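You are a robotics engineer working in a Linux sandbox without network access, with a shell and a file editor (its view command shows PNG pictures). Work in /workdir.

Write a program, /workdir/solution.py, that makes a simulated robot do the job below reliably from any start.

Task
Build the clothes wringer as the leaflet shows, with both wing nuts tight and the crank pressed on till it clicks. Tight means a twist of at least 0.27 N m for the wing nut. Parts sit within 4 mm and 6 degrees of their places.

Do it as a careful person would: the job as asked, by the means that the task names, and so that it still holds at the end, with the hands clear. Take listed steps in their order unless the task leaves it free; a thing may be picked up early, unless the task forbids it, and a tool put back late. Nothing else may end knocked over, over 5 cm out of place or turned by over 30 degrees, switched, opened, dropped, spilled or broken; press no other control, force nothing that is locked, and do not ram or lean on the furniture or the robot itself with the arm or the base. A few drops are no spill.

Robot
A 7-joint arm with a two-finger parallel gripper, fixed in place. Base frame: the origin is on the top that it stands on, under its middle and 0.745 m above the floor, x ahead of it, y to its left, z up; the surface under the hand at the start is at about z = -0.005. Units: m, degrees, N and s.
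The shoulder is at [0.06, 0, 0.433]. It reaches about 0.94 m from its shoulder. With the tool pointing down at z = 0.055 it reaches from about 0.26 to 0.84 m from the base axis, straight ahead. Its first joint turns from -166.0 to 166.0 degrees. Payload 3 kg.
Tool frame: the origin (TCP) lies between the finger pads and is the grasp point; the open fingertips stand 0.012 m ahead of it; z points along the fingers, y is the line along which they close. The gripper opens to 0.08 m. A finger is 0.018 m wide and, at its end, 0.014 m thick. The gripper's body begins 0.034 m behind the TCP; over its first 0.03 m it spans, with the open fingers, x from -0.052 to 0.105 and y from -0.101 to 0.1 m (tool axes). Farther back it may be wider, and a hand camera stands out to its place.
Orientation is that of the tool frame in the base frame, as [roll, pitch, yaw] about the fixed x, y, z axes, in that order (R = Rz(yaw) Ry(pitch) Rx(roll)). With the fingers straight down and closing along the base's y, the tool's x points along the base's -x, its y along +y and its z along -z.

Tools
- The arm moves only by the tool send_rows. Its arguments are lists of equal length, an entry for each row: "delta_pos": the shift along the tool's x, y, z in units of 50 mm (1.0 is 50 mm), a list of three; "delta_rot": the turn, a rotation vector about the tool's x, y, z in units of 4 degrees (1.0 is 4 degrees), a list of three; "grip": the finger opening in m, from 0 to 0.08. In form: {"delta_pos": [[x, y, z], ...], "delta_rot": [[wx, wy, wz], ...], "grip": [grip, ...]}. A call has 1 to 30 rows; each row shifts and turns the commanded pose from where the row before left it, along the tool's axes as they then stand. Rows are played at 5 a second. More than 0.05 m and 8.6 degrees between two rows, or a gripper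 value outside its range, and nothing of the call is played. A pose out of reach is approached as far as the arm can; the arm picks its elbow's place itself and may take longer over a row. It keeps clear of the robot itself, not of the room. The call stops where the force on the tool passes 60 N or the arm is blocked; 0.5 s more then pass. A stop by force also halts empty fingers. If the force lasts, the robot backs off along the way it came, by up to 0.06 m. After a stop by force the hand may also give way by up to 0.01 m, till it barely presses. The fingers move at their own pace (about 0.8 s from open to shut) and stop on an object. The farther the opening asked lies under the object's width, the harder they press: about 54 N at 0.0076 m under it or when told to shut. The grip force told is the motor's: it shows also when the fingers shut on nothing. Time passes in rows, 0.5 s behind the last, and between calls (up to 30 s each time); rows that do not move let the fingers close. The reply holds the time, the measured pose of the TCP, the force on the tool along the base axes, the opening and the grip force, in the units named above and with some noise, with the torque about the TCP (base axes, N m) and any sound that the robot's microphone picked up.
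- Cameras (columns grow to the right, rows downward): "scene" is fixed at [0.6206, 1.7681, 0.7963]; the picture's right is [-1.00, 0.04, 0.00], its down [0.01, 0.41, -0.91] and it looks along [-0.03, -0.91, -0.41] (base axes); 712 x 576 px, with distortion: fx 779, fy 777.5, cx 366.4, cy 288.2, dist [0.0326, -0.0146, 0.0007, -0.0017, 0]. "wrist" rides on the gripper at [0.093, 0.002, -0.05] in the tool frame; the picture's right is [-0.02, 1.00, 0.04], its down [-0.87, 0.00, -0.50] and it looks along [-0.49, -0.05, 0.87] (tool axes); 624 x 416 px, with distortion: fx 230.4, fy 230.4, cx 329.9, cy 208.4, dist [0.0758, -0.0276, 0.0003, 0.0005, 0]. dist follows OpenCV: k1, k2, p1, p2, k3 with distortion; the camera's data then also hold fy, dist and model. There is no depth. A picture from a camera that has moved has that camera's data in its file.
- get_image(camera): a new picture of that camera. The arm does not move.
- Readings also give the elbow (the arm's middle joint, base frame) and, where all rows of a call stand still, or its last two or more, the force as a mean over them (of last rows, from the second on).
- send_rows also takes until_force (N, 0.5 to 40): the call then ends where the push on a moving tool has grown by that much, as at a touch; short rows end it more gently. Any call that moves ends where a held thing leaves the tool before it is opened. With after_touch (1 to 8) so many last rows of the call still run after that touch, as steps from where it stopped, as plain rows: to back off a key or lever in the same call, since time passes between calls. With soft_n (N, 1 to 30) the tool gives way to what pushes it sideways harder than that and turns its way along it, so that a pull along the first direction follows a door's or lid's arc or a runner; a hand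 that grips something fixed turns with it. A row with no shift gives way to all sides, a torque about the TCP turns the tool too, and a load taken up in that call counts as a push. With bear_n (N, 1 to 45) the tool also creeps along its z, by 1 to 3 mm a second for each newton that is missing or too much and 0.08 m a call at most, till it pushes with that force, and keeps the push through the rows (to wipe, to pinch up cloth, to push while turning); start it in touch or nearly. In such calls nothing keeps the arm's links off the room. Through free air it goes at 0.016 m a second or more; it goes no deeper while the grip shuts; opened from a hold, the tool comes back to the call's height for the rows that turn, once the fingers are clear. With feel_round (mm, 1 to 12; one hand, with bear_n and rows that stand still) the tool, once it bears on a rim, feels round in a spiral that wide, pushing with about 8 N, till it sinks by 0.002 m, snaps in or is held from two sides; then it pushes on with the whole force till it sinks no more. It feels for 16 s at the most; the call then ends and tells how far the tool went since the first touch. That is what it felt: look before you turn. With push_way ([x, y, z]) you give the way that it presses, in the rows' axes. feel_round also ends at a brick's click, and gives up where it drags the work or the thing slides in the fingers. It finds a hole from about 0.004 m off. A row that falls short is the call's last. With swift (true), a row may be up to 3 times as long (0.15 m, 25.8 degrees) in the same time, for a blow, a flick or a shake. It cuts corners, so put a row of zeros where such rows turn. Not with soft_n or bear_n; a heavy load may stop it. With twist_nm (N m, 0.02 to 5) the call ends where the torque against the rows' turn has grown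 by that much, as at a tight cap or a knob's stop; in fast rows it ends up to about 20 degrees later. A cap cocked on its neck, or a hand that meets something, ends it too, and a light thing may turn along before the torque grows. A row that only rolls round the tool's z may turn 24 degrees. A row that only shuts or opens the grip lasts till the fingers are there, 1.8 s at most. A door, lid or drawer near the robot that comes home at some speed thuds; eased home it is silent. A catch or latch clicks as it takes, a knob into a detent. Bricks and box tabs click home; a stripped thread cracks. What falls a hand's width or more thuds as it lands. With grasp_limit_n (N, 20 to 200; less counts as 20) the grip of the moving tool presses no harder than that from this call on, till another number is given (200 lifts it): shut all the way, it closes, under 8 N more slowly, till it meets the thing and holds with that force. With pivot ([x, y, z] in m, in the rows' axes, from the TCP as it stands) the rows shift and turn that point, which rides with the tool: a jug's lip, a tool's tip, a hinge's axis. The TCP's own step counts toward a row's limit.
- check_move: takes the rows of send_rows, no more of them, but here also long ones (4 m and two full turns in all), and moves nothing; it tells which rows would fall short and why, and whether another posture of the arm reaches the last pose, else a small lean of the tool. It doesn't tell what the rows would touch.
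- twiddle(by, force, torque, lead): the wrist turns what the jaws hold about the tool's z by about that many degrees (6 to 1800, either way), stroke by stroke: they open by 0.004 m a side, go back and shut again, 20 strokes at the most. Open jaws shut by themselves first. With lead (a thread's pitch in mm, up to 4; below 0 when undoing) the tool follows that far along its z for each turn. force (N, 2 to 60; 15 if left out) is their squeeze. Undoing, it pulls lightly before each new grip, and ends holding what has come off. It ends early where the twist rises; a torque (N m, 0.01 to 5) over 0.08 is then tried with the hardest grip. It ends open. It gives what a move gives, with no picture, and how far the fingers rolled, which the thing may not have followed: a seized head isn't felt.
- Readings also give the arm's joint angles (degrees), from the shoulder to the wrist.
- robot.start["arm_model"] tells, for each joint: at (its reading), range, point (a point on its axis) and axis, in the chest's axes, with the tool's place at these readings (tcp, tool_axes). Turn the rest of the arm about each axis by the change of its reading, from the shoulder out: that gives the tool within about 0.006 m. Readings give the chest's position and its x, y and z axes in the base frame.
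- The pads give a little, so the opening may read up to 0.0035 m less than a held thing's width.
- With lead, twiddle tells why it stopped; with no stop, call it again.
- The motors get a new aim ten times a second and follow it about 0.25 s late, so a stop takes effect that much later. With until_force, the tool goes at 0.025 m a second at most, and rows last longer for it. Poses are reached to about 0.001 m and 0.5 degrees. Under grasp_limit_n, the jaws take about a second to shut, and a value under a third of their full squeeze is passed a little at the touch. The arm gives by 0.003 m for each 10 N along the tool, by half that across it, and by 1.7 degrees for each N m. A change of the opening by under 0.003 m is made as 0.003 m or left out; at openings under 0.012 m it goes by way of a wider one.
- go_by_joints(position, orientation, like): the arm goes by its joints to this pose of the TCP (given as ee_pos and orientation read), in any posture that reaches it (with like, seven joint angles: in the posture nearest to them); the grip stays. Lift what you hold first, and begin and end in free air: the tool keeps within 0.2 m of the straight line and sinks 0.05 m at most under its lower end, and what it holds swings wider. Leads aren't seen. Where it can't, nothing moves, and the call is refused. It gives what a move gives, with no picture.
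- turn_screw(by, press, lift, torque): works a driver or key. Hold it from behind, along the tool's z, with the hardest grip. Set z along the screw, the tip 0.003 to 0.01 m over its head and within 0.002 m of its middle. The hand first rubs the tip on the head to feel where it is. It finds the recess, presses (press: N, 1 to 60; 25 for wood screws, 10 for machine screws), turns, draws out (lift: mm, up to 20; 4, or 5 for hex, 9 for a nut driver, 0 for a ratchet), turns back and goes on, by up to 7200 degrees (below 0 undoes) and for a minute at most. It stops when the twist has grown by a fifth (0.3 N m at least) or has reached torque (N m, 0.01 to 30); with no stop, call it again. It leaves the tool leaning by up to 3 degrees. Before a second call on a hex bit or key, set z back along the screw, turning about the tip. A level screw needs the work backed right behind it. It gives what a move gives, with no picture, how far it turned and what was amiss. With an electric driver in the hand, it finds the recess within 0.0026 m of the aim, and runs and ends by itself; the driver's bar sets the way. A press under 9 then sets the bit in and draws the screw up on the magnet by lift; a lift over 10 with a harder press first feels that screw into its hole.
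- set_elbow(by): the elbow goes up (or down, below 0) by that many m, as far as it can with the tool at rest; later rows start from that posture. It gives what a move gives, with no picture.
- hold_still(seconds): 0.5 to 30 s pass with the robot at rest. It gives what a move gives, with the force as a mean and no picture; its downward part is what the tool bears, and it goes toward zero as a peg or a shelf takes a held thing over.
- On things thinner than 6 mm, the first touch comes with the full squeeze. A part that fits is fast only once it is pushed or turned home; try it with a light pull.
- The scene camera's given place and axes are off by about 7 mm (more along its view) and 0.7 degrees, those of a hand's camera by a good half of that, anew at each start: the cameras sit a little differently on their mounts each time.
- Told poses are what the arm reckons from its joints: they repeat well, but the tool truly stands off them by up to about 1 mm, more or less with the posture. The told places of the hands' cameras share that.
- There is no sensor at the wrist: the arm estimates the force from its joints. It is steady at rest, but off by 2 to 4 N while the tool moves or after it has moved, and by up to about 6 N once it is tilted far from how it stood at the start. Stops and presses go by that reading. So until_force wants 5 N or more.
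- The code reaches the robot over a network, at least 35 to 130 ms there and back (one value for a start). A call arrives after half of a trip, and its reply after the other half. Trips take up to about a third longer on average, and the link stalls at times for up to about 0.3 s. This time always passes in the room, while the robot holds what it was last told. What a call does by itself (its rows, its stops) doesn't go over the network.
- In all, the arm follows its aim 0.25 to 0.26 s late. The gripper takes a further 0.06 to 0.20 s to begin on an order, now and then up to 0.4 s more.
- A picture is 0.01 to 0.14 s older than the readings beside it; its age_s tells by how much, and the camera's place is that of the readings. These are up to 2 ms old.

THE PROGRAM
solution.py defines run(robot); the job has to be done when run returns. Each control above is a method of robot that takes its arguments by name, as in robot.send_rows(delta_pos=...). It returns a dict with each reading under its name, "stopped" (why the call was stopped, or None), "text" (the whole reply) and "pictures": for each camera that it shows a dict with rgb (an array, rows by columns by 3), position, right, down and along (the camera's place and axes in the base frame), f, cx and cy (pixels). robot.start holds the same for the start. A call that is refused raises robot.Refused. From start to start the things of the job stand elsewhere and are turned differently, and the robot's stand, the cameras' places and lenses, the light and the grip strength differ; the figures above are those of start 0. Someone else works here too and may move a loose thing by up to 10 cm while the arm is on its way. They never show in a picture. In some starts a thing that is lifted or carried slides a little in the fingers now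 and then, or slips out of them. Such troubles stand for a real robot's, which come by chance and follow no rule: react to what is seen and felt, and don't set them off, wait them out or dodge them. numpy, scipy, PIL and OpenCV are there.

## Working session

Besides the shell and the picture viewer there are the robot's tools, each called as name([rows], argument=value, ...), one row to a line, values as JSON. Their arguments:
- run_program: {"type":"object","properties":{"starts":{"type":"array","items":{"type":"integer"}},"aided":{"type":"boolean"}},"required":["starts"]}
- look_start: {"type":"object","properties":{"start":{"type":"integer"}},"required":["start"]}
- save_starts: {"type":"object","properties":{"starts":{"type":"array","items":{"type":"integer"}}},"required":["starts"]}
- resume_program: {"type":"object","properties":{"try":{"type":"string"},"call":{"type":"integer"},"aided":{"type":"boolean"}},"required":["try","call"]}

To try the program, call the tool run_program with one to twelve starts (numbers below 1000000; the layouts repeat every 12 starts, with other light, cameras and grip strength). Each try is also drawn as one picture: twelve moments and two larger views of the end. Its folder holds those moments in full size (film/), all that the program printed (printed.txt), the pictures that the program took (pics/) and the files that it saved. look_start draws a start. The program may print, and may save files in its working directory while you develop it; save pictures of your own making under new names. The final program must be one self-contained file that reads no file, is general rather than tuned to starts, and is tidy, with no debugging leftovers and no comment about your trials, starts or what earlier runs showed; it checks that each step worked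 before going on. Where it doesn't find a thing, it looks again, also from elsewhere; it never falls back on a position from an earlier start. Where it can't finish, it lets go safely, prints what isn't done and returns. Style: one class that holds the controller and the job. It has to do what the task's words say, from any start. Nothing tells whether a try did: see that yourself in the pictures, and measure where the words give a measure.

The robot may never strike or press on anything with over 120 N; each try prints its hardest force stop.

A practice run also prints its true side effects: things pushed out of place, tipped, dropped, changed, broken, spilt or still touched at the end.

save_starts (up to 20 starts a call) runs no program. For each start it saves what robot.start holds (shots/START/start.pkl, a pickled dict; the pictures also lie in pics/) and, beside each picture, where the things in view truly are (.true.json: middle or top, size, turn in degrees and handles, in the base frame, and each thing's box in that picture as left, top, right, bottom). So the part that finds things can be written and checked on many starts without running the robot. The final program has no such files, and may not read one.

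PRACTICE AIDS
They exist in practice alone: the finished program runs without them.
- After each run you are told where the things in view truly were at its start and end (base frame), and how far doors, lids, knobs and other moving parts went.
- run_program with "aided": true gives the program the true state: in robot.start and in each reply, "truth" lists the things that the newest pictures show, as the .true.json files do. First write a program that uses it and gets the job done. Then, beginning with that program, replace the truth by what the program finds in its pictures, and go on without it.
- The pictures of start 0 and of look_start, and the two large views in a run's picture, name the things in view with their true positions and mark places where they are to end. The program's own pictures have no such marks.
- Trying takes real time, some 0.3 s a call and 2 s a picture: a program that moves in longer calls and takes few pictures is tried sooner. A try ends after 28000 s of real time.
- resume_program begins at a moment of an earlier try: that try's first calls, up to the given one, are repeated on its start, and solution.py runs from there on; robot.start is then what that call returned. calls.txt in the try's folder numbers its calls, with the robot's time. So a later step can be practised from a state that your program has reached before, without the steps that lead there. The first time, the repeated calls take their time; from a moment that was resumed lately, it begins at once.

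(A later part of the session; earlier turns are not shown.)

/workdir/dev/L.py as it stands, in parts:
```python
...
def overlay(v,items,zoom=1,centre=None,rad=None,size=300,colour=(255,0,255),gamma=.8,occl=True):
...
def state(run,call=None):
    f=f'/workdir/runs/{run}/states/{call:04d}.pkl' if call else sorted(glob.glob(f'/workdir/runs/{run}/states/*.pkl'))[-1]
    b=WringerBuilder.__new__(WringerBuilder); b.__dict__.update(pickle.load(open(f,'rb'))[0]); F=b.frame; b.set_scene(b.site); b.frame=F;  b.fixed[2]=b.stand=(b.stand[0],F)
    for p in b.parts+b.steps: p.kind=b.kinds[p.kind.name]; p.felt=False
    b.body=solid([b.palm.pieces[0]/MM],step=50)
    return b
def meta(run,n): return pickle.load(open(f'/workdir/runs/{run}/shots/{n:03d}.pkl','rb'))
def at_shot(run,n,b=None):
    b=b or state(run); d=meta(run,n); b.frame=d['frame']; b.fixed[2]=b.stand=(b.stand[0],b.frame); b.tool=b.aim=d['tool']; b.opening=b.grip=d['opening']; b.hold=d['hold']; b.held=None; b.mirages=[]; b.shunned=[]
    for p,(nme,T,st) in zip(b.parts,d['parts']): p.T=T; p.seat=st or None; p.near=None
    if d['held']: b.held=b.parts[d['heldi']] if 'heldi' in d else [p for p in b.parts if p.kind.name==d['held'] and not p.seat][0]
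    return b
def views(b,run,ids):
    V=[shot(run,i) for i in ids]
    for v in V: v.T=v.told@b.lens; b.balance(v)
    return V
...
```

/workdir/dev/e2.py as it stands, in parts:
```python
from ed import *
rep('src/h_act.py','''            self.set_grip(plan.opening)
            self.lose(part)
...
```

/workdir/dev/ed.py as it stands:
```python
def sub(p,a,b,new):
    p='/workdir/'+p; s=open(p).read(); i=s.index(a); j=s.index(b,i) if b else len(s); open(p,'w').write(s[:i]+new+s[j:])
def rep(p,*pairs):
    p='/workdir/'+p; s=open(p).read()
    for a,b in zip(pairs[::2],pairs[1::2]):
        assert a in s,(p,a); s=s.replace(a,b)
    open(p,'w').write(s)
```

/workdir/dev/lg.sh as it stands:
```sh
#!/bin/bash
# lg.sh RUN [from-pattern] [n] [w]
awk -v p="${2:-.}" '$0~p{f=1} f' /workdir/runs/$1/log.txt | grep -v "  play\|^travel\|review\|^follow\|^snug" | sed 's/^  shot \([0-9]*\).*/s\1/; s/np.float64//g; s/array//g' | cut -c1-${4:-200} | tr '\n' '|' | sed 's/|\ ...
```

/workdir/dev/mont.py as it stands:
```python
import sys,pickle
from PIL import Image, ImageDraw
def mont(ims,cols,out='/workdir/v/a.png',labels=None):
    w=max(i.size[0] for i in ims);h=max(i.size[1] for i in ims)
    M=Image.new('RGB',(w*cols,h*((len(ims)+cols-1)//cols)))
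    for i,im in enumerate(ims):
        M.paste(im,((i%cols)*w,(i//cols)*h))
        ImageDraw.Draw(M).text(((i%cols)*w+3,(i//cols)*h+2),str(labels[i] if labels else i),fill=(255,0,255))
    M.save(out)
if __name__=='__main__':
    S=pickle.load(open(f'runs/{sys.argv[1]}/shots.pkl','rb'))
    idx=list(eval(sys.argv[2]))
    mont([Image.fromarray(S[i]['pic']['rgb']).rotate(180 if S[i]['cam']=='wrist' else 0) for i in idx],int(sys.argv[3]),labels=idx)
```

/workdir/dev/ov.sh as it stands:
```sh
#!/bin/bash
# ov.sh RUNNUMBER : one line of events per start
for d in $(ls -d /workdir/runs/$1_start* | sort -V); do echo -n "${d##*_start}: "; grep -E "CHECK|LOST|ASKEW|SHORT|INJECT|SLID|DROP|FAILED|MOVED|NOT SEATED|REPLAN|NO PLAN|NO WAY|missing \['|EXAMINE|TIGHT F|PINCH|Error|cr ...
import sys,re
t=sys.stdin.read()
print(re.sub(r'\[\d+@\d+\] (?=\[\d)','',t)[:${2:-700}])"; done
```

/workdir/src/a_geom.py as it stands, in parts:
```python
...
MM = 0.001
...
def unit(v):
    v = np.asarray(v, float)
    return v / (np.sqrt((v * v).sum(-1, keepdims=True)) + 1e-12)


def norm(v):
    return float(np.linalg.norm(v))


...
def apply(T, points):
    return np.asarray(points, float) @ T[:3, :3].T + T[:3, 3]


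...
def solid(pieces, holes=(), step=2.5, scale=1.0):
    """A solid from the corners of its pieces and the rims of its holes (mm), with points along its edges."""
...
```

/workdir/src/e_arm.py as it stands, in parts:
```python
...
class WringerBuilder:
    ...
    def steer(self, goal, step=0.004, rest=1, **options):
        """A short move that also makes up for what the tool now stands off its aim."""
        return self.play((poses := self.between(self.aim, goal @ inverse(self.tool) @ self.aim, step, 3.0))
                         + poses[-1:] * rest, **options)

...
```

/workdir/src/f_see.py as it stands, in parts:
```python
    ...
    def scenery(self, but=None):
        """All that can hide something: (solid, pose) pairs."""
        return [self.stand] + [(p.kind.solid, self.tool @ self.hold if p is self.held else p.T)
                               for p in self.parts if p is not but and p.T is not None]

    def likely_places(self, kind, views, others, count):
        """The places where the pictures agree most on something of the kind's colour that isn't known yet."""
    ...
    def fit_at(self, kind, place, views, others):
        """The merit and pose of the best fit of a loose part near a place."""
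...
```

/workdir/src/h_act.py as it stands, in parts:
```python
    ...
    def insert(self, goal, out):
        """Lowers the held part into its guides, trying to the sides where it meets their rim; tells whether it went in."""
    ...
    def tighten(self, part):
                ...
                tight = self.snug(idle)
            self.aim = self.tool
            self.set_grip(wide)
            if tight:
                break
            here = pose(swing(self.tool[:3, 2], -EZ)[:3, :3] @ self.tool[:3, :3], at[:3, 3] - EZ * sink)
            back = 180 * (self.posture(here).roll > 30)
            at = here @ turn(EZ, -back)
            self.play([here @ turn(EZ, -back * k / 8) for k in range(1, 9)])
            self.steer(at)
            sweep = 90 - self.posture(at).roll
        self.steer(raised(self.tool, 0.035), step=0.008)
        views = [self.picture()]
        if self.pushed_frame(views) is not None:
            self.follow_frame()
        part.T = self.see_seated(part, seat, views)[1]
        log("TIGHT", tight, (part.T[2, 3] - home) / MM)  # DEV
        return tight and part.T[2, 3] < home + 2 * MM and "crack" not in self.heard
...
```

run_program(starts=[48,49,50,51,52,53,54,55,56,57,58,59], aided=true)

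```text
start 48: the program ran to its end; ended at 1596 s after 830 calls; force stops 0; side effects: none; picture: runs/042_start48/film.png
truly, at the start (base frame, m): drip pan middle [0.707, 0.144, 0.015], turned 120.0 degrees; drive roller middle [0.678, -0.04, 0.027], turned -55.0 degrees; top roller middle [0.73, -0.097, 0.027], turned -55.0 degrees; top bar middle [0.868, -0.185, 0.017], turned 44.0 degrees; feed shelf middle [0.58, 0.323, 0.016], turned -60.0 degrees; bearing fork middle [0.291, 0.291, 0.035], turned -57.0 degrees; pressure block middle [0.3, 0.207, 0.011], turned 29.0 degrees; coil spring middle [0.249, 0.446, 0.005], turned 77.0 degrees; cloth guide middle [0.535, 0.442, 0.016], turned 93.0 degrees; steel washer middle [0.375, 0.459, 0.014], turned -73.0 degrees; bearing fork middle [0.237, 0.334, 0.035], turned -123.0 degrees; pressure block middle [0.353, 0.33, 0.017], turned 44.0 degrees; coil spring middle [0.303, 0.425, 0.015], turned -110.0 degrees; cloth guide middle [0.415, 0.338, 0.016], turned 105.0 degrees; steel washer middle [0.439, 0.496, 0.014], turned -51.0 degrees; wringer crank middle [0.538, 0.262, 0.014], turned -54.0 degrees
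truly, at the end (base frame, m): drip pan middle [0.52, 0.088, 0.026], turned 125.0 degrees; drive roller middle [0.515, 0.095, 0.064], turned 35.0 degrees; top roller middle [0.52, 0.086, 0.102], turned 35.0 degrees; top bar middle [0.519, 0.089, 0.158], turned 125.0 degrees; feed shelf middle [0.562, 0.119, 0.074], turned -55.0 degrees; bearing fork middle [0.46, 0.172, 0.077], turned 125.0 degrees; pressure block middle [0.578, 0.003, 0.12], turned -55.0 degrees; coil spring middle [0.461, 0.173, 0.133], turned 43.0 degrees; cloth guide middle [0.524, 0.174, 0.09], turned 78.0 degrees; steel washer middle [0.561, -0.008, 0.157], turned -169.0 degrees; bearing fork middle [0.578, 0.003, 0.077], turned 125.0 degrees; pressure block middle [0.46, 0.173, 0.12], turned -55.0 degrees; coil spring middle [0.577, 0.003, 0.133], turned 144.0 degrees; cloth guide middle [0.6, 0.064, 0.09], turned 81.0 degrees; steel washer middle [0.478, 0.185, 0.157], turned -124.0 degrees; wringer crank middle [0.432, 0.214, 0.046], turned 34.0 degrees

start 49: the program ran to its end; ended at 1333 s after 700 calls; force stops 0; side effects: none; picture: runs/042_start49/film.png
truly, at the start (base frame, m): drip pan middle [0.791, 0.096, 0.017], turned 123.0 degrees; drive roller middle [0.809, -0.142, 0.029], turned -49.0 degrees; top roller middle [0.753, -0.093, 0.029], turned -49.0 degrees; top bar middle [0.884, -0.198, 0.028], turned -148.0 degrees; feed shelf middle [0.609, 0.25, 0.019], turned -68.0 degrees; bearing fork middle [0.351, 0.233, 0.036], turned -90.0 degrees; pressure block middle [0.437, 0.164, 0.019], turned 44.0 degrees; coil spring middle [0.346, 0.379, 0.008], turned 106.0 degrees; cloth guide middle [0.483, 0.279, 0.018], turned 167.0 degrees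; steel washer middle [0.41, 0.352, 0.016], turned 131.0 degrees; bearing fork middle [0.57, 0.385, 0.027], turned 77.0 degrees; pressure block middle [0.46, 0.231, 0.019], turned 0.0 degrees; coil spring middle [0.326, 0.418, 0.008], turned 64.0 degrees; cloth guide middle [0.63, 0.321, 0.007], turned 122.0 degrees; steel washer middle [0.461, 0.401, 0.016], turned -35.0 degrees; wringer crank middle [0.566, 0.184, 0.016], turned 18.0 degrees
truly, at the end (base frame, m): drip pan middle [0.586, 0.013, 0.028], turned -49.0 degrees; drive roller middle [0.581, 0.018, 0.064], turned 41.0 degrees; top roller middle [0.587, 0.011, 0.101], turned 41.0 degrees; top bar middle [0.586, 0.014, 0.156], turned -49.0 degrees; feed shelf middle [0.624, 0.046, 0.074], turned -49.0 degrees; bearing fork middle [0.651, -0.063, 0.077], turned -49.0 degrees; pressure block middle [0.651, -0.063, 0.119], turned 131.0 degrees; cloth guide middle [0.581, 0.095, 0.089], turned 163.0 degrees; steel washer middle [0.636, -0.075, 0.155], turned 35.0 degrees; bearing fork middle [0.52, 0.088, 0.077], turned -49.0 degrees; pressure block middle [0.52, 0.088, 0.119], turned -49.0 degrees; coil spring middle [0.52, 0.088, 0.132], turned 61.0 degrees; cloth guide middle [0.666, -0.003, 0.089], turned 123.0 degrees; steel washer middle [0.535, 0.102, 0.155], turned 62.0 degrees; wringer crank middle [0.489, 0.123, 0.047], turned -138.0 degrees; wing nut middle [0.636, -0.075, 0.166], turned -115.0 degrees

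start 50: the program ran to its end; ended at 1606 s after 844 calls; force stops 0; side effects: none; picture: runs/042_start50/film.png
truly, at the start (base frame, m): drip pan middle [0.697, 0.041, 0.012], turned -57.0 degrees; drive roller middle [0.723, -0.204, 0.024], turned -57.0 degrees; top roller middle [0.673, -0.144, 0.024], turned -57.0 degrees; top bar middle [0.781, -0.35, 0.012], turned 33.0 degrees; feed shelf middle [0.583, 0.218, 0.013], turned -57.0 degrees; bearing fork middle [0.453, 0.283, 0.032], turned 17.0 degrees; pressure block middle [0.392, 0.217, 0.014], turned 90.0 degrees; coil spring middle [0.342, 0.333, 0.012], turned -67.0 degrees; cloth guide middle [0.44, 0.184, 0.013], turned -38.0 degrees; steel washer middle [0.383, 0.368, 0.01], turned -39.0 degrees; bearing fork middle [0.197, 0.224, 0.022], turned -102.0 degrees; pressure block middle [0.308, 0.199, 0.014], turned 63.0 degrees; coil spring middle [0.283, 0.316, 0.012], turned -168.0 degrees; cloth guide middle [0.532, 0.359, 0.013], turned -2.0 degrees; steel washer middle [0.45, 0.412, 0.01], turned 147.0 degrees; wringer crank middle [0.632, 0.27, 0.006], turned 115.0 degrees
truly, at the end (base frame, m): drip pan middle [0.517, -0.008, 0.023], turned -57.0 degrees; drive roller middle [0.511, -0.001, 0.061], turned 33.0 degrees; top roller middle [0.518, -0.009, 0.099], turned -147.0 degrees; top bar middle [0.516, -0.008, 0.157], turned 123.0 degrees; feed shelf middle [0.561, 0.02, 0.071], turned -57.0 degrees; bearing fork middle [0.46, 0.08, 0.074], turned 123.0 degrees; pressure block middle [0.46, 0.08, 0.117], turned 123.0 degrees; coil spring middle [0.46, 0.081, 0.131], turned -78.0 degrees; cloth guide middle [0.598, -0.037, 0.087], turned -40.0 degrees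; steel washer middle [0.555, -0.107, 0.155], turned 147.0 degrees; bearing fork middle [0.572, -0.095, 0.074], turned -57.0 degrees; pressure block middle [0.572, -0.095, 0.117], turned 123.0 degrees; cloth guide middle [0.524, 0.077, 0.087], turned -1.0 degrees; steel washer middle [0.478, 0.091, 0.155], turned 55.0 degrees; wringer crank middle [0.432, 0.122, 0.043], turned -147.0 degrees; wing nut middle [0.478, 0.091, 0.167], turned 98.0 degrees

start 51: the program ran to its end; ended at 1349 s after 706 calls; force stops 0; side effects: none; picture: runs/042_start51/film.png
truly, at the start (base frame, m): drip pan middle [0.624, 0.22, 0.011], turned -44.0 degrees; drive roller middle [0.71, -0.005, 0.024], turned 137.0 degrees; top roller middle [0.647, 0.04, 0.024], turned 137.0 degrees; top bar middle [0.867, -0.047, 0.015], turned -124.0 degrees; feed shelf middle [0.469, 0.383, 0.013], turned -32.0 degrees; bearing fork middle [0.328, 0.324, 0.031], turned 83.0 degrees; pressure block middle [0.227, 0.255, 0.013], turned 176.0 degrees; coil spring middle [0.179, 0.469, 0.001], turned -172.0 degrees; cloth guide middle [0.151, 0.296, 0.012], turned -6.0 degrees; steel washer middle [0.24, 0.461, 0.01], turned -51.0 degrees; bearing fork middle [0.303, 0.265, 0.031], turned -58.0 degrees; pressure block middle [0.369, 0.376, 0.013], turned 48.0 degrees; coil spring middle [0.131, 0.454, 0.001], turned 1.0 degrees; cloth guide middle [0.166, 0.341, 0.012], turned 123.0 degrees; steel washer middle [0.297, 0.52, 0.01], turned -59.0 degrees; wringer crank middle [0.464, 0.293, 0.01], turned 54.0 degrees
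truly, at the end (base frame, m): drip pan middle [0.461, 0.133, 0.023], turned -43.0 degrees; drive roller middle [0.456, 0.138, 0.06], turned 47.0 degrees; top roller middle [0.463, 0.132, 0.098], turned 47.0 degrees; top bar middle [0.461, 0.132, 0.156], turned -42.0 degrees; feed shelf middle [0.497, 0.172, 0.07], turned -43.0 degrees; bearing fork middle [0.385, 0.203, 0.074], turned -43.0 degrees; pressure block middle [0.539, 0.062, 0.117], turned 137.0 degrees; coil spring middle [0.386, 0.203, 0.13], turned 157.0 degrees; cloth guide middle [0.447, 0.217, 0.086], turned -28.0 degrees; steel washer middle [0.524, 0.046, 0.154], turned -146.0 degrees; bearing fork middle [0.539, 0.061, 0.074], turned 137.0 degrees; pressure block middle [0.386, 0.203, 0.117], turned -43.0 degrees; coil spring middle [0.539, 0.062, 0.13], turned -30.0 degrees; cloth guide middle [0.547, 0.126, 0.086], turned 70.0 degrees; steel washer middle [0.399, 0.218, 0.154], turned -91.0 degrees; wringer crank middle [0.348, 0.237, 0.042], turned 46.0 degrees

start 52: the program ran to its end; ended at 1850 s after 916 calls; force stops 0; side effects: none; picture: runs/042_start52/film.png
truly, at the start (base frame, m): drip pan middle [0.624, 0.358, 0.011], turned -34.0 degrees; drive roller middle [0.744, 0.156, 0.024], turned -35.0 degrees; top roller middle [0.673, 0.193, 0.024], turned -35.0 degrees; top bar middle [0.866, 0.082, 0.017], turned 63.0 degrees; feed shelf middle [0.424, 0.504, 0.013], turned 148.0 degrees; bearing fork middle [0.19, 0.342, 0.032], turned -45.0 degrees; pressure block middle [0.313, 0.453, 0.013], turned 85.0 degrees; coil spring middle [0.125, 0.531, 0.001], turned 87.0 degrees; cloth guide middle [0.328, 0.509, 0.012], turned 125.0 degrees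; steel washer middle [0.203, 0.573, 0.01], turned 146.0 degrees; bearing fork middle [0.201, 0.417, 0.032], turned 38.0 degrees; pressure block middle [0.374, 0.608, 0.013], turned -74.0 degrees; coil spring middle [0.174, 0.527, 0.011], turned -114.0 degrees; cloth guide middle [0.241, 0.392, 0.012], turned 71.0 degrees; steel washer middle [0.249, 0.642, 0.01], turned 143.0 degrees; wringer crank middle [0.388, 0.459, 0.034], turned 145.0 degrees
truly, at the end (base frame, m): drip pan middle [0.472, 0.258, 0.023], turned -34.0 degrees; drive roller middle [0.464, 0.263, 0.062], turned 55.0 degrees; top roller middle [0.473, 0.259, 0.101], turned -125.0 degrees; top bar middle [0.472, 0.259, 0.16], turned -35.0 degrees; feed shelf middle [0.409, 0.467, 0.017], turned 136.0 degrees; bearing fork middle [0.561, 0.196, 0.076], turned -35.0 degrees; pressure block middle [0.56, 0.197, 0.12], turned -35.0 degrees; cloth guide middle [0.329, 0.51, 0.012], turned 125.0 degrees; steel washer middle [0.549, 0.179, 0.159], turned 69.0 degrees; bearing fork middle [0.384, 0.32, 0.076], turned 145.0 degrees; pressure block middle [0.385, 0.319, 0.12], turned 145.0 degrees; cloth guide middle [0.242, 0.393, 0.012], turned 71.0 degrees; steel washer middle [0.397, 0.338, 0.159], turned 59.0 degrees; wringer crank middle [0.388, 0.459, 0.034], turned 144.0 degrees; wing nut middle [0.548, 0.179, 0.171], turned -80.0 degrees; wing nut middle [0.397, 0.338, 0.171], turned -83.0 degrees
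FAILED 14 shelf

start 53: the program ran to its end; ended at 1170 s after 598 calls; force stops 0; side effects: none; picture: runs/042_start53/film.png
truly, at the start (base frame, m): drip pan middle [0.746, 0.127, 0.016], turned -56.0 degrees; drive roller middle [0.789, -0.122, 0.028], turned -52.0 degrees; top roller middle [0.734, -0.067, 0.028], turned 128.0 degrees; top bar middle [0.805, -0.209, 0.027], turned 47.0 degrees; feed shelf middle [0.618, 0.288, 0.017], turned 144.0 degrees; bearing fork middle [0.496, 0.283, 0.035], turned 16.0 degrees; pressure block middle [0.405, 0.2, 0.018], turned 76.0 degrees; coil spring middle [0.305, 0.45, 0.007], turned 22.0 degrees; cloth guide middle [0.498, 0.374, 0.017], turned 35.0 degrees; steel washer middle [0.418, 0.404, 0.015], turned 113.0 degrees; bearing fork middle [0.417, 0.319, 0.035], turned -66.0 degrees; pressure block middle [0.576, 0.386, 0.018], turned 170.0 degrees; coil spring middle [0.333, 0.408, 0.007], turned -94.0 degrees; cloth guide middle [0.332, 0.23, 0.017], turned 146.0 degrees; steel washer middle [0.474, 0.453, 0.015], turned -47.0 degrees; wringer crank middle [0.595, 0.225, 0.015], turned 151.0 degrees
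truly, at the end (base frame, m): drip pan middle [0.571, 0.049, 0.027], turned -51.0 degrees; drive roller middle [0.565, 0.055, 0.064], turned 38.0 degrees; top roller middle [0.571, 0.05, 0.101], turned 38.0 degrees; top bar middle [0.572, 0.049, 0.157], turned 128.0 degrees; feed shelf middle [0.612, 0.08, 0.074], turned 128.0 degrees; bearing fork middle [0.508, 0.129, 0.077], turned 128.0 degrees; pressure block middle [0.634, -0.03, 0.119], turned 128.0 degrees; coil spring middle [0.507, 0.129, 0.132], turned -1.0 degrees; cloth guide middle [0.571, 0.133, 0.089], turned 35.0 degrees; steel washer middle [0.617, -0.043, 0.155], turned -153.0 degrees; bearing fork middle [0.633, -0.03, 0.077], turned -52.0 degrees; pressure block middle [0.508, 0.129, 0.119], turned 128.0 degrees; coil spring middle [0.634, -0.029, 0.132], turned -165.0 degrees; cloth guide middle [0.652, 0.029, 0.089], turned 123.0 degrees; steel washer middle [0.525, 0.141, 0.155], turned 35.0 degrees; wringer crank middle [0.478, 0.167, 0.046], turned -139.0 degrees

start 54: the program ran to its end; ended at 1402 s after 725 calls; force stops 0; side effects: none; picture: runs/042_start54/film.png
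truly, at the start (base frame, m): drip pan middle [0.614, 0.277, 0.019], turned -30.0 degrees; drive roller middle [0.741, 0.07, 0.032], turned -33.0 degrees; top roller middle [0.671, 0.105, 0.032], turned -33.0 degrees; top bar middle [0.821, -0.039, 0.029], turned -105.0 degrees; feed shelf middle [0.421, 0.393, 0.021], turned -32.0 degrees; bearing fork middle [0.272, 0.286, 0.039], turned 98.0 degrees; pressure block middle [0.331, 0.556, 0.016], turned -180.0 degrees; coil spring middle [0.127, 0.451, 0.009], turned 1.0 degrees; cloth guide middle [0.205, 0.344, 0.02], turned 125.0 degrees; steel washer middle [0.203, 0.466, 0.018], turned -11.0 degrees; bearing fork middle [0.3, 0.332, 0.039], turned 71.0 degrees; pressure block middle [0.204, 0.238, 0.021], turned -110.0 degrees; coil spring middle [0.067, 0.343, 0.009], turned 157.0 degrees; cloth guide middle [0.29, 0.478, 0.02], turned 31.0 degrees; steel washer middle [0.241, 0.529, 0.018], turned 147.0 degrees; wringer crank middle [0.18, 0.545, 0.013], turned -173.0 degrees
truly, at the end (base frame, m): drip pan middle [0.47, 0.166, 0.031], turned -33.0 degrees; drive roller middle [0.463, 0.171, 0.069], turned 57.0 degrees; top roller middle [0.473, 0.166, 0.108], turned -123.0 degrees; top bar middle [0.47, 0.166, 0.166], turned -33.0 degrees; feed shelf middle [0.5, 0.211, 0.079], turned -33.0 degrees; bearing fork middle [0.559, 0.108, 0.082], turned 147.0 degrees; pressure block middle [0.383, 0.225, 0.126], turned 147.0 degrees; coil spring middle [0.383, 0.224, 0.14], turned -37.0 degrees; cloth guide middle [0.557, 0.173, 0.095], turned 96.0 degrees; steel washer middle [0.547, 0.09, 0.164], turned -99.0 degrees; bearing fork middle [0.383, 0.224, 0.082], turned 147.0 degrees; pressure block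 middle [0.559, 0.108, 0.126], turned 146.0 degrees; cloth guide middle [0.443, 0.249, 0.095], turned 20.0 degrees; steel washer middle [0.395, 0.243, 0.164], turned 114.0 degrees; wringer crank middle [0.339, 0.252, 0.051], turned -123.0 degrees; wing nut middle [0.394, 0.243, 0.176], turned -84.0 degrees

start 55: the program ran to its end; ended at 1377 s after 726 calls; force stops 0; side effects: none; picture: runs/042_start55/film.png
truly, at the start (base frame, m): drip pan middle [0.501, -0.464, 0.017], turned -94.0 degrees; drive roller middle [0.365, -0.639, 0.029], turned 81.0 degrees; top roller middle [0.368, -0.564, 0.029], turned 81.0 degrees; top bar middle [0.279, -0.807, 0.018], turned 40.0 degrees; feed shelf middle [0.526, -0.255, 0.019], turned -98.0 degrees; bearing fork middle [0.241, -0.08, 0.01], turned -158.0 degrees; pressure block middle [0.438, -0.126, 0.019], turned 131.0 degrees; coil spring middle [0.399, 0.035, 0.008], turned -90.0 degrees; cloth guide middle [0.295, -0.139, 0.018], turned 64.0 degrees; steel washer middle [0.491, -0.02, 0.016], turned -113.0 degrees; bearing fork middle [0.33, -0.135, 0.037], turned 111.0 degrees; pressure block middle [0.43, -0.051, 0.019], turned -6.0 degrees; coil spring middle [0.479, 0.057, 0.008], turned -19.0 degrees; cloth guide middle [0.373, 0.013, 0.018], turned -91.0 degrees; steel washer middle [0.562, -0.031, 0.016], turned 75.0 degrees; wringer crank middle [0.604, -0.244, 0.012], turned 81.0 degrees
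truly, at the end (base frame, m): drip pan middle [0.343, -0.367, 0.029], turned -99.0 degrees; drive roller middle [0.345, -0.36, 0.065], turned -9.0 degrees; top roller middle [0.343, -0.368, 0.101], turned -9.0 degrees; top bar middle [0.343, -0.367, 0.156], turned -99.0 degrees; feed shelf middle [0.393, -0.376, 0.074], turned -99.0 degrees; bearing fork middle [0.328, -0.466, 0.077], turned -99.0 degrees; pressure block middle [0.359, -0.269, 0.119], turned 80.0 degrees; cloth guide middle [0.383, -0.439, 0.089], turned 41.0 degrees; steel washer middle [0.307, -0.463, 0.155], turned 158.0 degrees; bearing fork middle [0.359, -0.27, 0.077], turned 81.0 degrees; pressure block middle [0.328, -0.466, 0.119], turned 81.0 degrees; coil spring middle [0.36, -0.269, 0.132], turned -31.0 degrees; cloth guide middle [0.404, -0.312, 0.089], turned -108.0 degrees; steel washer middle [0.38, -0.273, 0.155], turned 52.0 degrees; wringer crank middle [0.367, -0.222, 0.047], turned 171.0 degrees; wing nut middle [0.38, -0.273, 0.166], turned 39.0 degrees

start 56: the program ran to its end; ended at 1213 s after 638 calls; force stops 0; side effects: none; picture: runs/042_start56/film.png
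truly, at the start (base frame, m): drip pan middle [0.71, 0.178, 0.014], turned 134.0 degrees; drive roller middle [0.755, -0.067, 0.026], turned 130.0 degrees; top roller middle [0.699, -0.015, 0.026], turned 130.0 degrees; top bar middle [0.901, -0.091, 0.022], turned 25.0 degrees; feed shelf middle [0.587, 0.323, 0.015], turned 129.0 degrees; bearing fork middle [0.284, 0.328, 0.033], turned -8.0 degrees; pressure block middle [0.322, 0.22, 0.015], turned -176.0 degrees; coil spring middle [0.327, 0.418, 0.014], turned -29.0 degrees; cloth guide middle [0.567, 0.42, 0.005], turned 69.0 degrees; steel washer middle [0.364, 0.445, 0.012], turned 130.0 degrees; bearing fork middle [0.383, 0.259, 0.033], turned 106.0 degrees; pressure block middle [0.444, 0.339, 0.015], turned 156.0 degrees; coil spring middle [0.266, 0.469, 0.004], turned 166.0 degrees; cloth guide middle [0.432, 0.444, 0.015], turned -35.0 degrees; steel washer middle [0.417, 0.493, 0.012], turned -40.0 degrees; wringer crank middle [0.506, 0.298, 0.035], turned 130.0 degrees
truly, at the end (base frame, m): drip pan middle [0.533, 0.097, 0.025], turned 130.0 degrees; drive roller middle [0.527, 0.103, 0.061], turned 40.0 degrees; top roller middle [0.533, 0.097, 0.098], turned -140.0 degrees; top bar middle [0.533, 0.098, 0.154], turned 130.0 degrees; feed shelf middle [0.572, 0.131, 0.071], turned 130.0 degrees; bearing fork middle [0.468, 0.175, 0.074], turned 130.0 degrees; pressure block middle [0.597, 0.019, 0.116], turned 130.0 degrees; cloth guide middle [0.614, 0.08, 0.087], turned 27.0 degrees; steel washer middle [0.582, 0.006, 0.153], turned -128.0 degrees; bearing fork middle [0.598, 0.019, 0.074], turned -50.0 degrees; pressure block middle [0.467, 0.175, 0.116], turned 130.0 degrees;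 coil spring middle [0.467, 0.175, 0.129], turned 137.0 degrees; cloth guide middle [0.53, 0.181, 0.087], turned -25.0 degrees; steel washer middle [0.484, 0.189, 0.153], turned 44.0 degrees; wringer crank middle [0.436, 0.212, 0.044], turned -139.0 degrees; wing nut middle [0.484, 0.188, 0.165], turned -78.0 degrees

start 57: the program ran to its end; ended at 1553 s after 770 calls; force stops 0; side effects: none; picture: runs/042_start57/film.png
truly, at the start (base frame, m): drip pan middle [0.636, 0.405, 0.02], turned -33.0 degrees; drive roller middle [0.759, 0.176, 0.033], turned -33.0 degrees; top roller middle [0.686, 0.211, 0.033], turned 147.0 degrees; top bar middle [0.877, 0.068, 0.024], turned -69.0 degrees; feed shelf middle [0.446, 0.498, 0.022], turned -36.0 degrees; bearing fork middle [0.279, 0.471, 0.04], turned 154.0 degrees; pressure block middle [0.335, 0.427, 0.022], turned -93.0 degrees; coil spring middle [0.151, 0.484, 0.02], turned 63.0 degrees; cloth guide middle [0.355, 0.654, 0.011], turned 150.0 degrees; steel washer middle [0.211, 0.56, 0.019], turned 147.0 degrees; bearing fork middle [0.121, 0.403, 0.04], turned -83.0 degrees; pressure block middle [0.227, 0.365, 0.022], turned -29.0 degrees; coil spring middle [0.163, 0.513, 0.02], turned -41.0 degrees; cloth guide middle [0.293, 0.365, 0.021], turned -175.0 degrees; steel washer middle [0.248, 0.624, 0.019], turned 169.0 degrees; wringer crank middle [0.398, 0.459, 0.042], turned 147.0 degrees
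truly, at the end (base frame, m): drip pan middle [0.486, 0.269, 0.032], turned -32.0 degrees; drive roller middle [0.481, 0.273, 0.07], turned 57.0 degrees; top roller middle [0.49, 0.268, 0.108], turned -123.0 degrees; top bar middle [0.488, 0.269, 0.166], turned 147.0 degrees; feed shelf middle [0.516, 0.314, 0.08], turned -33.0 degrees; bearing fork middle [0.399, 0.326, 0.083], turned -33.0 degrees; pressure block middle [0.576, 0.212, 0.127], turned -33.0 degrees; coil spring middle [0.4, 0.326, 0.14], turned -119.0 degrees; cloth guide middle [0.574, 0.277, 0.096], turned 2.0 degrees; steel washer middle [0.565, 0.194, 0.165], turned 9.0 degrees; bearing fork middle [0.576, 0.212, 0.083], turned -33.0 degrees; pressure block middle [0.399, 0.325, 0.127], turned 147.0 degrees; coil spring middle [0.576, 0.212, 0.14], turned -76.0 degrees; cloth guide middle [0.459, 0.351, 0.096], turned 170.0 degrees; steel washer middle [0.411, 0.343, 0.165], turned 168.0 degrees; wringer crank middle [0.357, 0.354, 0.052], turned 57.0 degrees

start 58: the program ran to its end; ended at 1432 s after 717 calls; force stops 1, the hardest at 60 N; side effects: none; picture: runs/042_start58/film.png
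truly, at the start (base frame, m): drip pan middle [0.685, 0.152, 0.014], turned -45.0 degrees; drive roller middle [0.748, -0.07, 0.026], turned -47.0 degrees; top roller middle [0.69, -0.021, 0.026], turned -47.0 degrees; top bar middle [0.834, -0.202, 0.019], turned 167.0 degrees; feed shelf middle [0.54, 0.324, 0.015], turned -47.0 degrees; bearing fork middle [0.465, 0.44, 0.033], turned 76.0 degrees; pressure block middle [0.37, 0.404, 0.015], turned -70.0 degrees; coil spring middle [0.148, 0.377, 0.004], turned 17.0 degrees; cloth guide middle [0.423, 0.387, 0.014], turned 53.0 degrees; steel washer middle [0.324, 0.424, 0.012], turned -55.0 degrees; bearing fork middle [0.211, 0.285, 0.033], turned -50.0 degrees; pressure block middle [0.317, 0.301, 0.015], turned -151.0 degrees; coil spring middle [0.243, 0.468, 0.004], turned -148.0 degrees; cloth guide middle [0.402, 0.321, 0.014], turned 97.0 degrees; steel washer middle [0.38, 0.473, 0.012], turned 153.0 degrees; wringer crank middle [0.487, 0.253, 0.012], turned 60.0 degrees
truly, at the end (base frame, m): drip pan middle [0.515, 0.083, 0.025], turned -48.0 degrees; drive roller middle [0.511, 0.089, 0.062], turned 43.0 degrees; top roller middle [0.517, 0.082, 0.099], turned 43.0 degrees; top bar middle [0.517, 0.083, 0.155], turned -47.0 degrees; feed shelf middle [0.555, 0.118, 0.072], turned -47.0 degrees; bearing fork middle [0.448, 0.158, 0.075], turned -47.0 degrees; pressure block middle [0.448, 0.158, 0.117], turned -47.0 degrees; cloth guide middle [0.599, 0.069, 0.087], turned 12.0 degrees; steel washer middle [0.571, -0.006, 0.154], turned -158.0 degrees; bearing fork middle [0.586, 0.008, 0.075], turned -47.0 degrees; pressure block middle [0.585, 0.008, 0.117], turned 133.0 degrees; coil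 spring middle [0.448, 0.159, 0.13], turned -179.0 degrees; cloth guide middle [0.51, 0.167, 0.087], turned 105.0 degrees; steel washer middle [0.462, 0.173, 0.154], turned -115.0 degrees; wringer crank middle [0.414, 0.194, 0.044], turned 42.0 degrees; wing nut middle [0.463, 0.172, 0.166], turned -12.0 degrees

start 59: the program ran to its end; ended at 1369 s after 715 calls; force stops 0; side effects: none; picture: runs/042_start59/film.png
truly, at the start (base frame, m): drip pan middle [0.691, 0.351, 0.017], turned -18.0 degrees; drive roller middle [0.796, 0.12, 0.029], turned -35.0 degrees; top roller middle [0.728, 0.155, 0.029], turned -35.0 degrees; top bar middle [0.892, -0.004, 0.018], turned -129.0 degrees; feed shelf middle [0.504, 0.447, 0.019], turned -40.0 degrees; bearing fork middle [0.322, 0.477, 0.037], turned 162.0 degrees; pressure block middle [0.201, 0.31, 0.014], turned -90.0 degrees; coil spring middle [0.223, 0.502, 0.008], turned 11.0 degrees; cloth guide middle [0.337, 0.313, 0.018], turned 137.0 degrees; steel washer middle [0.285, 0.513, 0.016], turned 156.0 degrees; bearing fork middle [0.358, 0.402, 0.037], turned -73.0 degrees; pressure block middle [0.45, 0.576, 0.01], turned -88.0 degrees; coil spring middle [0.187, 0.523, 0.008], turned -81.0 degrees; cloth guide middle [0.388, 0.449, 0.018], turned 70.0 degrees; steel washer middle [0.324, 0.578, 0.016], turned 151.0 degrees; wringer crank middle [0.556, 0.485, 0.014], turned -27.0 degrees
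truly, at the end (base frame, m): drip pan middle [0.537, 0.22, 0.028], turned 145.0 degrees; drive roller middle [0.53, 0.225, 0.065], turned 55.0 degrees; top roller middle [0.537, 0.219, 0.102], turned 55.0 degrees; top bar middle [0.537, 0.218, 0.159], turned 145.0 degrees; feed shelf middle [0.566, 0.262, 0.075], turned -35.0 degrees; bearing fork middle [0.454, 0.277, 0.078], turned -35.0 degrees; pressure block middle [0.621, 0.161, 0.12], turned -35.0 degrees; coil spring middle [0.621, 0.162, 0.134], turned -55.0 degrees; cloth guide middle [0.62, 0.225, 0.091], turned 91.0 degrees; steel washer middle [0.609, 0.143, 0.157], turned 65.0 degrees; bearing fork middle [0.621, 0.161, 0.078], turned -35.0 degrees; pressure block middle [0.454, 0.278, 0.12], turned 145.0 degrees; coil spring middle [0.454, 0.278, 0.134], turned 101.0 degrees; cloth guide middle [0.512, 0.3, 0.091], turned 74.0 degrees; steel washer middle [0.466, 0.294, 0.157], turned -127.0 degrees; wringer crank middle [0.413, 0.306, 0.047], turned 55.0 degrees
```

```bash
cd /workdir && bash dev/ov.sh 042 600
```

```text
48: [3@88] RFFT [9@233] pinch-bar ASKEW-bar [12@314] TF EXAMINE nut 3 LOST nut TF EXAMINE nut 3 LOST nut EXAMINE nut 3 EXAMINE nut 3 pinch-nut EXAMINE nut 3 LOST nut EXAMINE nut 3 pinch-nut [13@558] EXAMINE nut 3 pinch-nut [18@829] 
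49: [13@378] EXAMINE nut 3 LOST guide [17@610] EXAMINE crank 3 EXAMINE crank 3 [18@699] 
50: [9@209] pinch-bar ASKEW-bar [11@270] DROP-washer [13@453] EXAMINE nut 3 pinch-nut [17@708] DROP-crank [18@843] 
51: [9@203] pinch-bar [13@402] EXAMINE nut 3 pinch-nut [17@640] EXAMINE crank 3 pinch-crank [18@705] 
52: [4@109] SLID RTTT [9@207] pinch-bar DROP-bar [12@284] TF EXAMINE nut 3 Refused                  ~~~~~~~~~~~~~~~~~~~~~~~~~^^^^^     raise Refused(got["refused"]) Refused: row 1 steps farther than a row can; nothing moved Refused                  ~~~~~~~~~~~~~~~~~~~~~~~~~^^^^^     raise Refused(got["refused"]) Refused: row 1 steps farther than a row can; nothing moved Refused                  ~~~~~~~~~~~~~~~~~~~~~~~~~^^^^^     raise Refused(got["refused"]) Refused: row 1 steps farther than a row can; nothing moved Refused                  ~~~~~~~~~~~~~~~~~~~~~~~~~^^^^^     raise Refused(got["ref
53: [13@351] EXAMINE nut 3 pinch-nut [18@597] 
54: [7@181] LOST crank [9@229] SLID RTTF [13@437] EXAMINE nut 3 pinch-nut [18@724] 
55: [2@68] EXAMINE fork 3 pinch-fork [9@259] pinch-bar SLID RTTF [17@661] EXAMINE crank 3 EXAMINE crank 3 [18@725] 
56: [13@389] EXAMINE nut 3 pinch-nut [18@637] 
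57: [5@133] DROP-block [9@229] pinch-bar ASKEW-bar [10@273] SLID RTTT [11@294] DROP-washer [13@485] TF EXAMINE nut 3 LOST nut TF EXAMINE nut 3 LOST nut [14@650] DROP-shelf [18@769] 
58: [0@28] DROP-pan SLID RTTT [1@72] SLID RTTT [3@117] RFFT [5@156] SLID RTTT [6@177] SLID RTTT [9@236] DROP-bar [12@324] EXAMINE nut 3 EXAMINE nut 3 pinch-nut ASKEW-nut [13@475] EXAMINE nut 3 pinch-nut SLID RTTT [16@650] SLID RTTT [18@716] 
59: [0@28] ASKEW-pan RFFF DROP-pan [2@89] SLID RTTT [6@170] EXAMINE block 3 pinch-block [9@251] pinch-bar [12@325] TF EXAMINE nut 3 [16@614] DROP-guide [18@714] 
```

```bash
cd /workdir && bash dev/lg.sh 042_start52 "CHECK 14" 45 190
```

```text
== CHECK 14 call 744 real 3321 cpu 175 sim 1558.7
plan shelf moves 1 cost 13.5 at [ 179.9 -174.4    8.5] up [-0. -0.  1.] l14 h2 > l39 h357 drop 21 w37 G[-1.3 -2.3 13.5] |s127|s128
inspect shelf 0.76 (0.69, 0.11, 0.01) moved [ 0.2 -0.1 -1.8] 2.6 TRUE[-1.5  1.6 -1. ] tilt 0
plan shelf moves 1 cost 15.1 at [ 179.7 -174.5    6.6] up [-0.  0.  1.] l14 h3 > l38 h360 drop 21 w37 G[-37.4  -2.3  13.6] |s129|s130
inspect shelf 0.82 (0.69, 0.31, 0.01) moved [0.1 0.2 0. ] 0.8 TRUE[-1.4  1.5 -1. ] tilt 0
took shelf width 36.7 35.2 [ 0.1 -0.5  0.2] 43.3
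DROPPED shelf 0.0 0.0352|s131|s132|s133|s134
SEEK shelf 4 [((0.61), ([ 169.8, -127.8,    8.9])), ((0.61), ([ 169.9, -127.8,    8.9]))]|s135|s136|s137
EXAMINE shelf 3
inspect shelf 0.49 (0.44, 0.14, 0.0) moved [-0.  -0.6 -0.1] 0.4 TRUE[-1.3  3.1 -3.6] tilt 129
LOST shelf
NO PLAN shelf|s138|s139|s140|s141
SEEK shelf 4 [((0.41), ([ 212.8, -223.1,   25.1]))]|s142|s143|s144|s145|s146|s147|s148|s149|s150|s151|s152|s153|s154
SEEK shelf 13 []
NO PLAN shelf|s155|s156|s157|s158|s159|s160|s161|s162|s163|s164|s165|s166|s167
SEEK shelf 13 [((0.37), ([ 106.3, -233.2,   18.7])), ((0.31), ([-440.7, -133.1,   -1.6]))]
NO PLAN shelf|s168|s169|s170|s171|s172|s173|s174|s175|s176|s177|s178|s179|s180
SEEK shelf 13 [((0.3), ([-350.3,    1.2,   30. ]))]
NO PLAN shelf|s181|s182|s183|s184|s185|s186|s187|s188|s189|s190|s191|s192|s193
SEEK shelf 13 [((0.3), ([-439.1, -170.6,   -9.4]))]
NO PLAN shelf|s194|s195|s196|s197|s198|s199|s200|s201|s202|s203|s204|s205|s206
SEEK shelf 13 [((0.38), ([ 126.3, -232.8,   17. ])), ((0.38), ([-439.4,   18.6,   -9.3]))]
NO PLAN shelf
== CHECK 18 call 915 real 3592 cpu 211 sim 1842.6|
```

```bash
cd /workdir && grep -n -m1 -B8 -A12 "^Refused  " runs/042_start52/log.txt | cut -c1-200; grep -c "^Refused  " runs/042_start52/log.txt; awk '/took shelf/{f=1} f' runs/042_start52/log.txt | head -8 | cut -c1-220; python - <<'E'
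import sys,glob
sys.path.insert(0,'dev')
from mont import *
fs=[f for f in sorted(glob.glob('runs/042_start52/tiles/*.png')) if int(f[-7:-4]) in (129,130,135,136,137)]
mont([Image.open(f).resize((300,300)) for f in fs],5)
E
```

```text
612-stroke 0 True 7.6 0 [-0.17, 0.28, 0.12] [1.8, 0.2, 3.0] 40.2 0.015
613-  play 2  at [108.  -21.4 180.9] err [ 0.   0.1 -0.9] 0.1 [1.7, 0.3, -0.1] open 0.048 q [56.0, 17.0, -9.0, 141.0, 7.0, 22.0, 40.0] 
614-  play 8  at [107.1 -22.2 181. ] err [ 0.3  0.2 -0.7] 0.55 [0.7, 1.7, -2.2] open 0.048 q [21.0, 18.0, 22.0, 141.0, -18.0, 24.0, -122.0] 
615-  play 2  at [107.3 -22.2 182.2] err [ 0.4  0.5 -0.2] 0.32 [0.8, 1.3, -1.4] open 0.048 q [20.0, 18.0, 23.0, 141.0, -16.0, 24.0, -123.0] 
616-  play 2 {'grasp_limit_n': 200} at [107.  -21.8 182.2] err [ 0.5  0.  -0.2] 0.33 [0.9, -1.7, -1.6] open 0.015 q [20.0, 18.0, 23.0, 141.0, -16.0, 24.0, -123.0] 
617-  play 12 {'twist_nm': 0.45} at [108.7 -20.8 182.1] err [-1.5  0.2  0.5] 0.04 [-5.7, 0.9, 3.2] open 0.015 q [55.0, 16.0, -9.0, 141.0, 7.0, 22.0, 40.0] 
618-stroke 1 True 7.9 0 [-0.29, 0.09, 0.05] [-5.7, 0.9, 3.2] 40.5 0.015
619-  play 2  at [108.7 -20.8 182. ] err [ 0.   0.  -0.1] 0.2 [1.2, 1.6, -0.5] open 0.048 q [55.0, 16.0, -9.0, 142.0, 7.0, 22.0, 41.0] 
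620:Refused                  ~~~~~~~~~~~~~~~~~~~~~~~~~^^^^^
623-           ~~~~~~~~~~~~^^
626-Refused: row 1 steps farther than a row can; nothing moved
627-
628-  play 30  at [106.4 -22.9 180.6] err [ 2.3  0.4 -1. ] 0.37 [1.7, 1.0, -0.7] open 0.048 q [37.0, 17.0, 7.0, 141.0, -5.0, 23.0, -37.0] 
629-  play 30  at [105.5 -23.  180.1] err [ 2.2 -0.1 -1. ] 0.37 [0.7, -0.3, -0.8] open 0.048 q [21.0, 18.0, 22.0, 140.0, -16.0, 24.0, -116.0] 
630-  play 4  at [105.7 -23.  180. ] err [ 1.9  0.1 -1.1] 0.32 [0.8, -0.1, -1.7] open 0.048 q [19.0, 18.0, 23.0, 140.0, -18.0, 24.0, -122.0] 
631-  play 2 {'grasp_limit_n': 200} at [105.7 -23.  180. ] err [ 1.9  0.  -1.1] 0.32 [0.8, -1.2, -1.9] open 0.015 q [19.0, 18.0, 23.0, 140.0, -18.0, 24.0, -122.0] 
632-  play 12 {'twist_nm': 0.45} at [110.  -22.4 179.9] err [-1.9  2.  -0.4] 0.36 [-10.5, 3.1, 2.5] open 0.015 q [55.0, 17.0, -9.0, 141.0, 7.0, 22.0, 40.0] 
18
took shelf width 36.7 35.2 [ 0.1 -0.5  0.2] 43.3
  play 6  at [ 141.6 -178.7   44.9] err [ 1.1 -0.2 -0.4] 0.21 [0.5, 1.1, -1.8] open 0.0352 q [25.0, 63.0, 31.0, 89.0, -39.0, 54.0, -76.0] 
travel [-37.4 -62.2 121.2] [110, 141] False
  play 11  at [ 115.7 -163.2  113.5] err [-76.4 157.9 -27.4] 20.94 [-0.2, 1.2, -2.1] open 0.0 q [19.0, 55.0, 35.0, 93.0, -36.0, 63.0, -78.0] stopped in row 4: the held thing left the tool; the commanded pose is now the m
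DROPPED shelf 0.0 0.0352
travel [ 115.4 -163.2  199.5] [114, 200] False
  play 17  at [ 116.1 -162.8  199.8] err [-0.8  0.1  0.3] 0.14 [1.5, 0.6, -1.3] open 0.08 q [-1.0, 47.0, 54.0, 110.0, -50.0, 51.0, -156.0] 
  shot 131 call 763 real 3358 cpu 179 sim 1590.1
```

View /workdir/v/a.png

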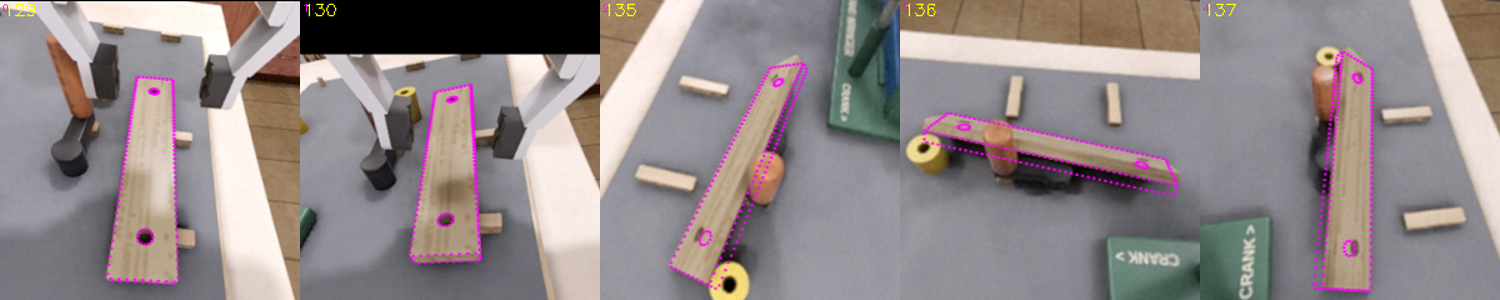

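```bash
cd /workdir && python - <<'E'
import sys; sys.path.insert(0,'dev')
from ed import *
rep('src/h_act.py','for k in range(1, 9)])\n            self.steer(at)','for k in range(9)])\n            self.steer(at)')
E
cat > dev/e1.py <<'E'
exec(open('/workdir/dev/L.py').read())
run='042_start52'
b=at_shot(run,135,state(run,744))
k=b.kinds['shelf']; p=[p for p in b.parts if p.kind is k][0]
t=[t for t in meta(run,136)['truth'] if 'shelf' in t['name']][0]; c=np.array(t['centre']); print(t)
p.T=None; others=b.scenery(p); ims=[]
for rests in (k.falls,k.falls+[(unit([0,1,-1]),360)]):
  k.rests=rests
  for ids in (range(131,135),range(135,138),range(138,142),range(142,155),range(155,168)):
    V=views(b,run,ids); t0=time.time()
    pl=b.likely_places(k,V,others,3); print([int(norm((q-c)[:2])/MM) for q in pl],end=' ')
    m,T=b.fit_at(k,min(pl,key=lambda q:norm(q-c)),V,others)
    print(ids,round(m,2),b.terms,None if T is None else (T[2,:3],(apply(T,k.solid.middle)-c)/MM),round(time.time()-t0))
    if ids[0]==135 and T is not None: ims+=[overlay(v,[(k.solid,T)],centre=c,rad=.1,size=300) for v in V]
mont(ims,3)
E
python dev/e1.py
```

```text
{'name': 'feed shelf', 'centre': [0.409, 0.467, 0.017], 'size': [0.183, 0.036, 0.009], 'yaw': 136.0, 'tilt': 129, 'foot_top_z': [0.0, 0.034]}
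[44, 239, 46] range(131, 135) 0.61 (0.53, 0.32, 0.0) (array([-0.  ,  0.56,  0.83]), array([-0.62, -2.67, -3.5 ])) 1
[69, 238, 84] range(135, 138) 0.18 (0.22, 0.06, 0.11) (array([-0. ,  0.1,  1. ]), array([ -0.59,  45.3 , -16.44])) 1
[242, 238, 62] range(138, 142) 0.41 (0.36, 0.23, 0.05) (array([ 0.01, -0.93, -0.37]), array([14.94, 94.91,  7.47])) 1
[571, 562, 81] range(142, 155) 0.25 (0.23, 0.13, 0.07) (array([-0.  ,  0.22,  0.98]), array([119.41,  58.9 , -24.  ])) 2
[566, 576, 79] range(155, 168) 0.37 (0.35, 0.13, 0.03) (array([-0.01, -1.  ,  0.04]), array([107.75,  41.66,   2.86])) 1
[44, 239, 46] range(131, 135) 0.72 (0.63, 0.36, 0.0) (array([ 0.01, -0.76,  0.65]), array([ 1.24, -1.13, -0.01])) 2
[69, 238, 84] range(135, 138) 0.0 (0.63, 0.36, 0.0) None 1
[242, 238, 62] range(138, 142) 0.41 (0.36, 0.23, 0.05) (array([ 0.01, -0.93, -0.37]), array([14.94, 94.91,  7.47])) 2
[571, 562, 81] range(142, 155) 0.36 (0.33, 0.19, 0.09) (array([ 0.  , -0.79,  0.61]), array([95.54, 26.09, -2.29])) 2
[566, 576, 79] range(155, 168) 0.37 (0.35, 0.13, 0.03) (array([-0.01, -1.  ,  0.04]), array([107.75,  41.66,   2.86])) 2
```

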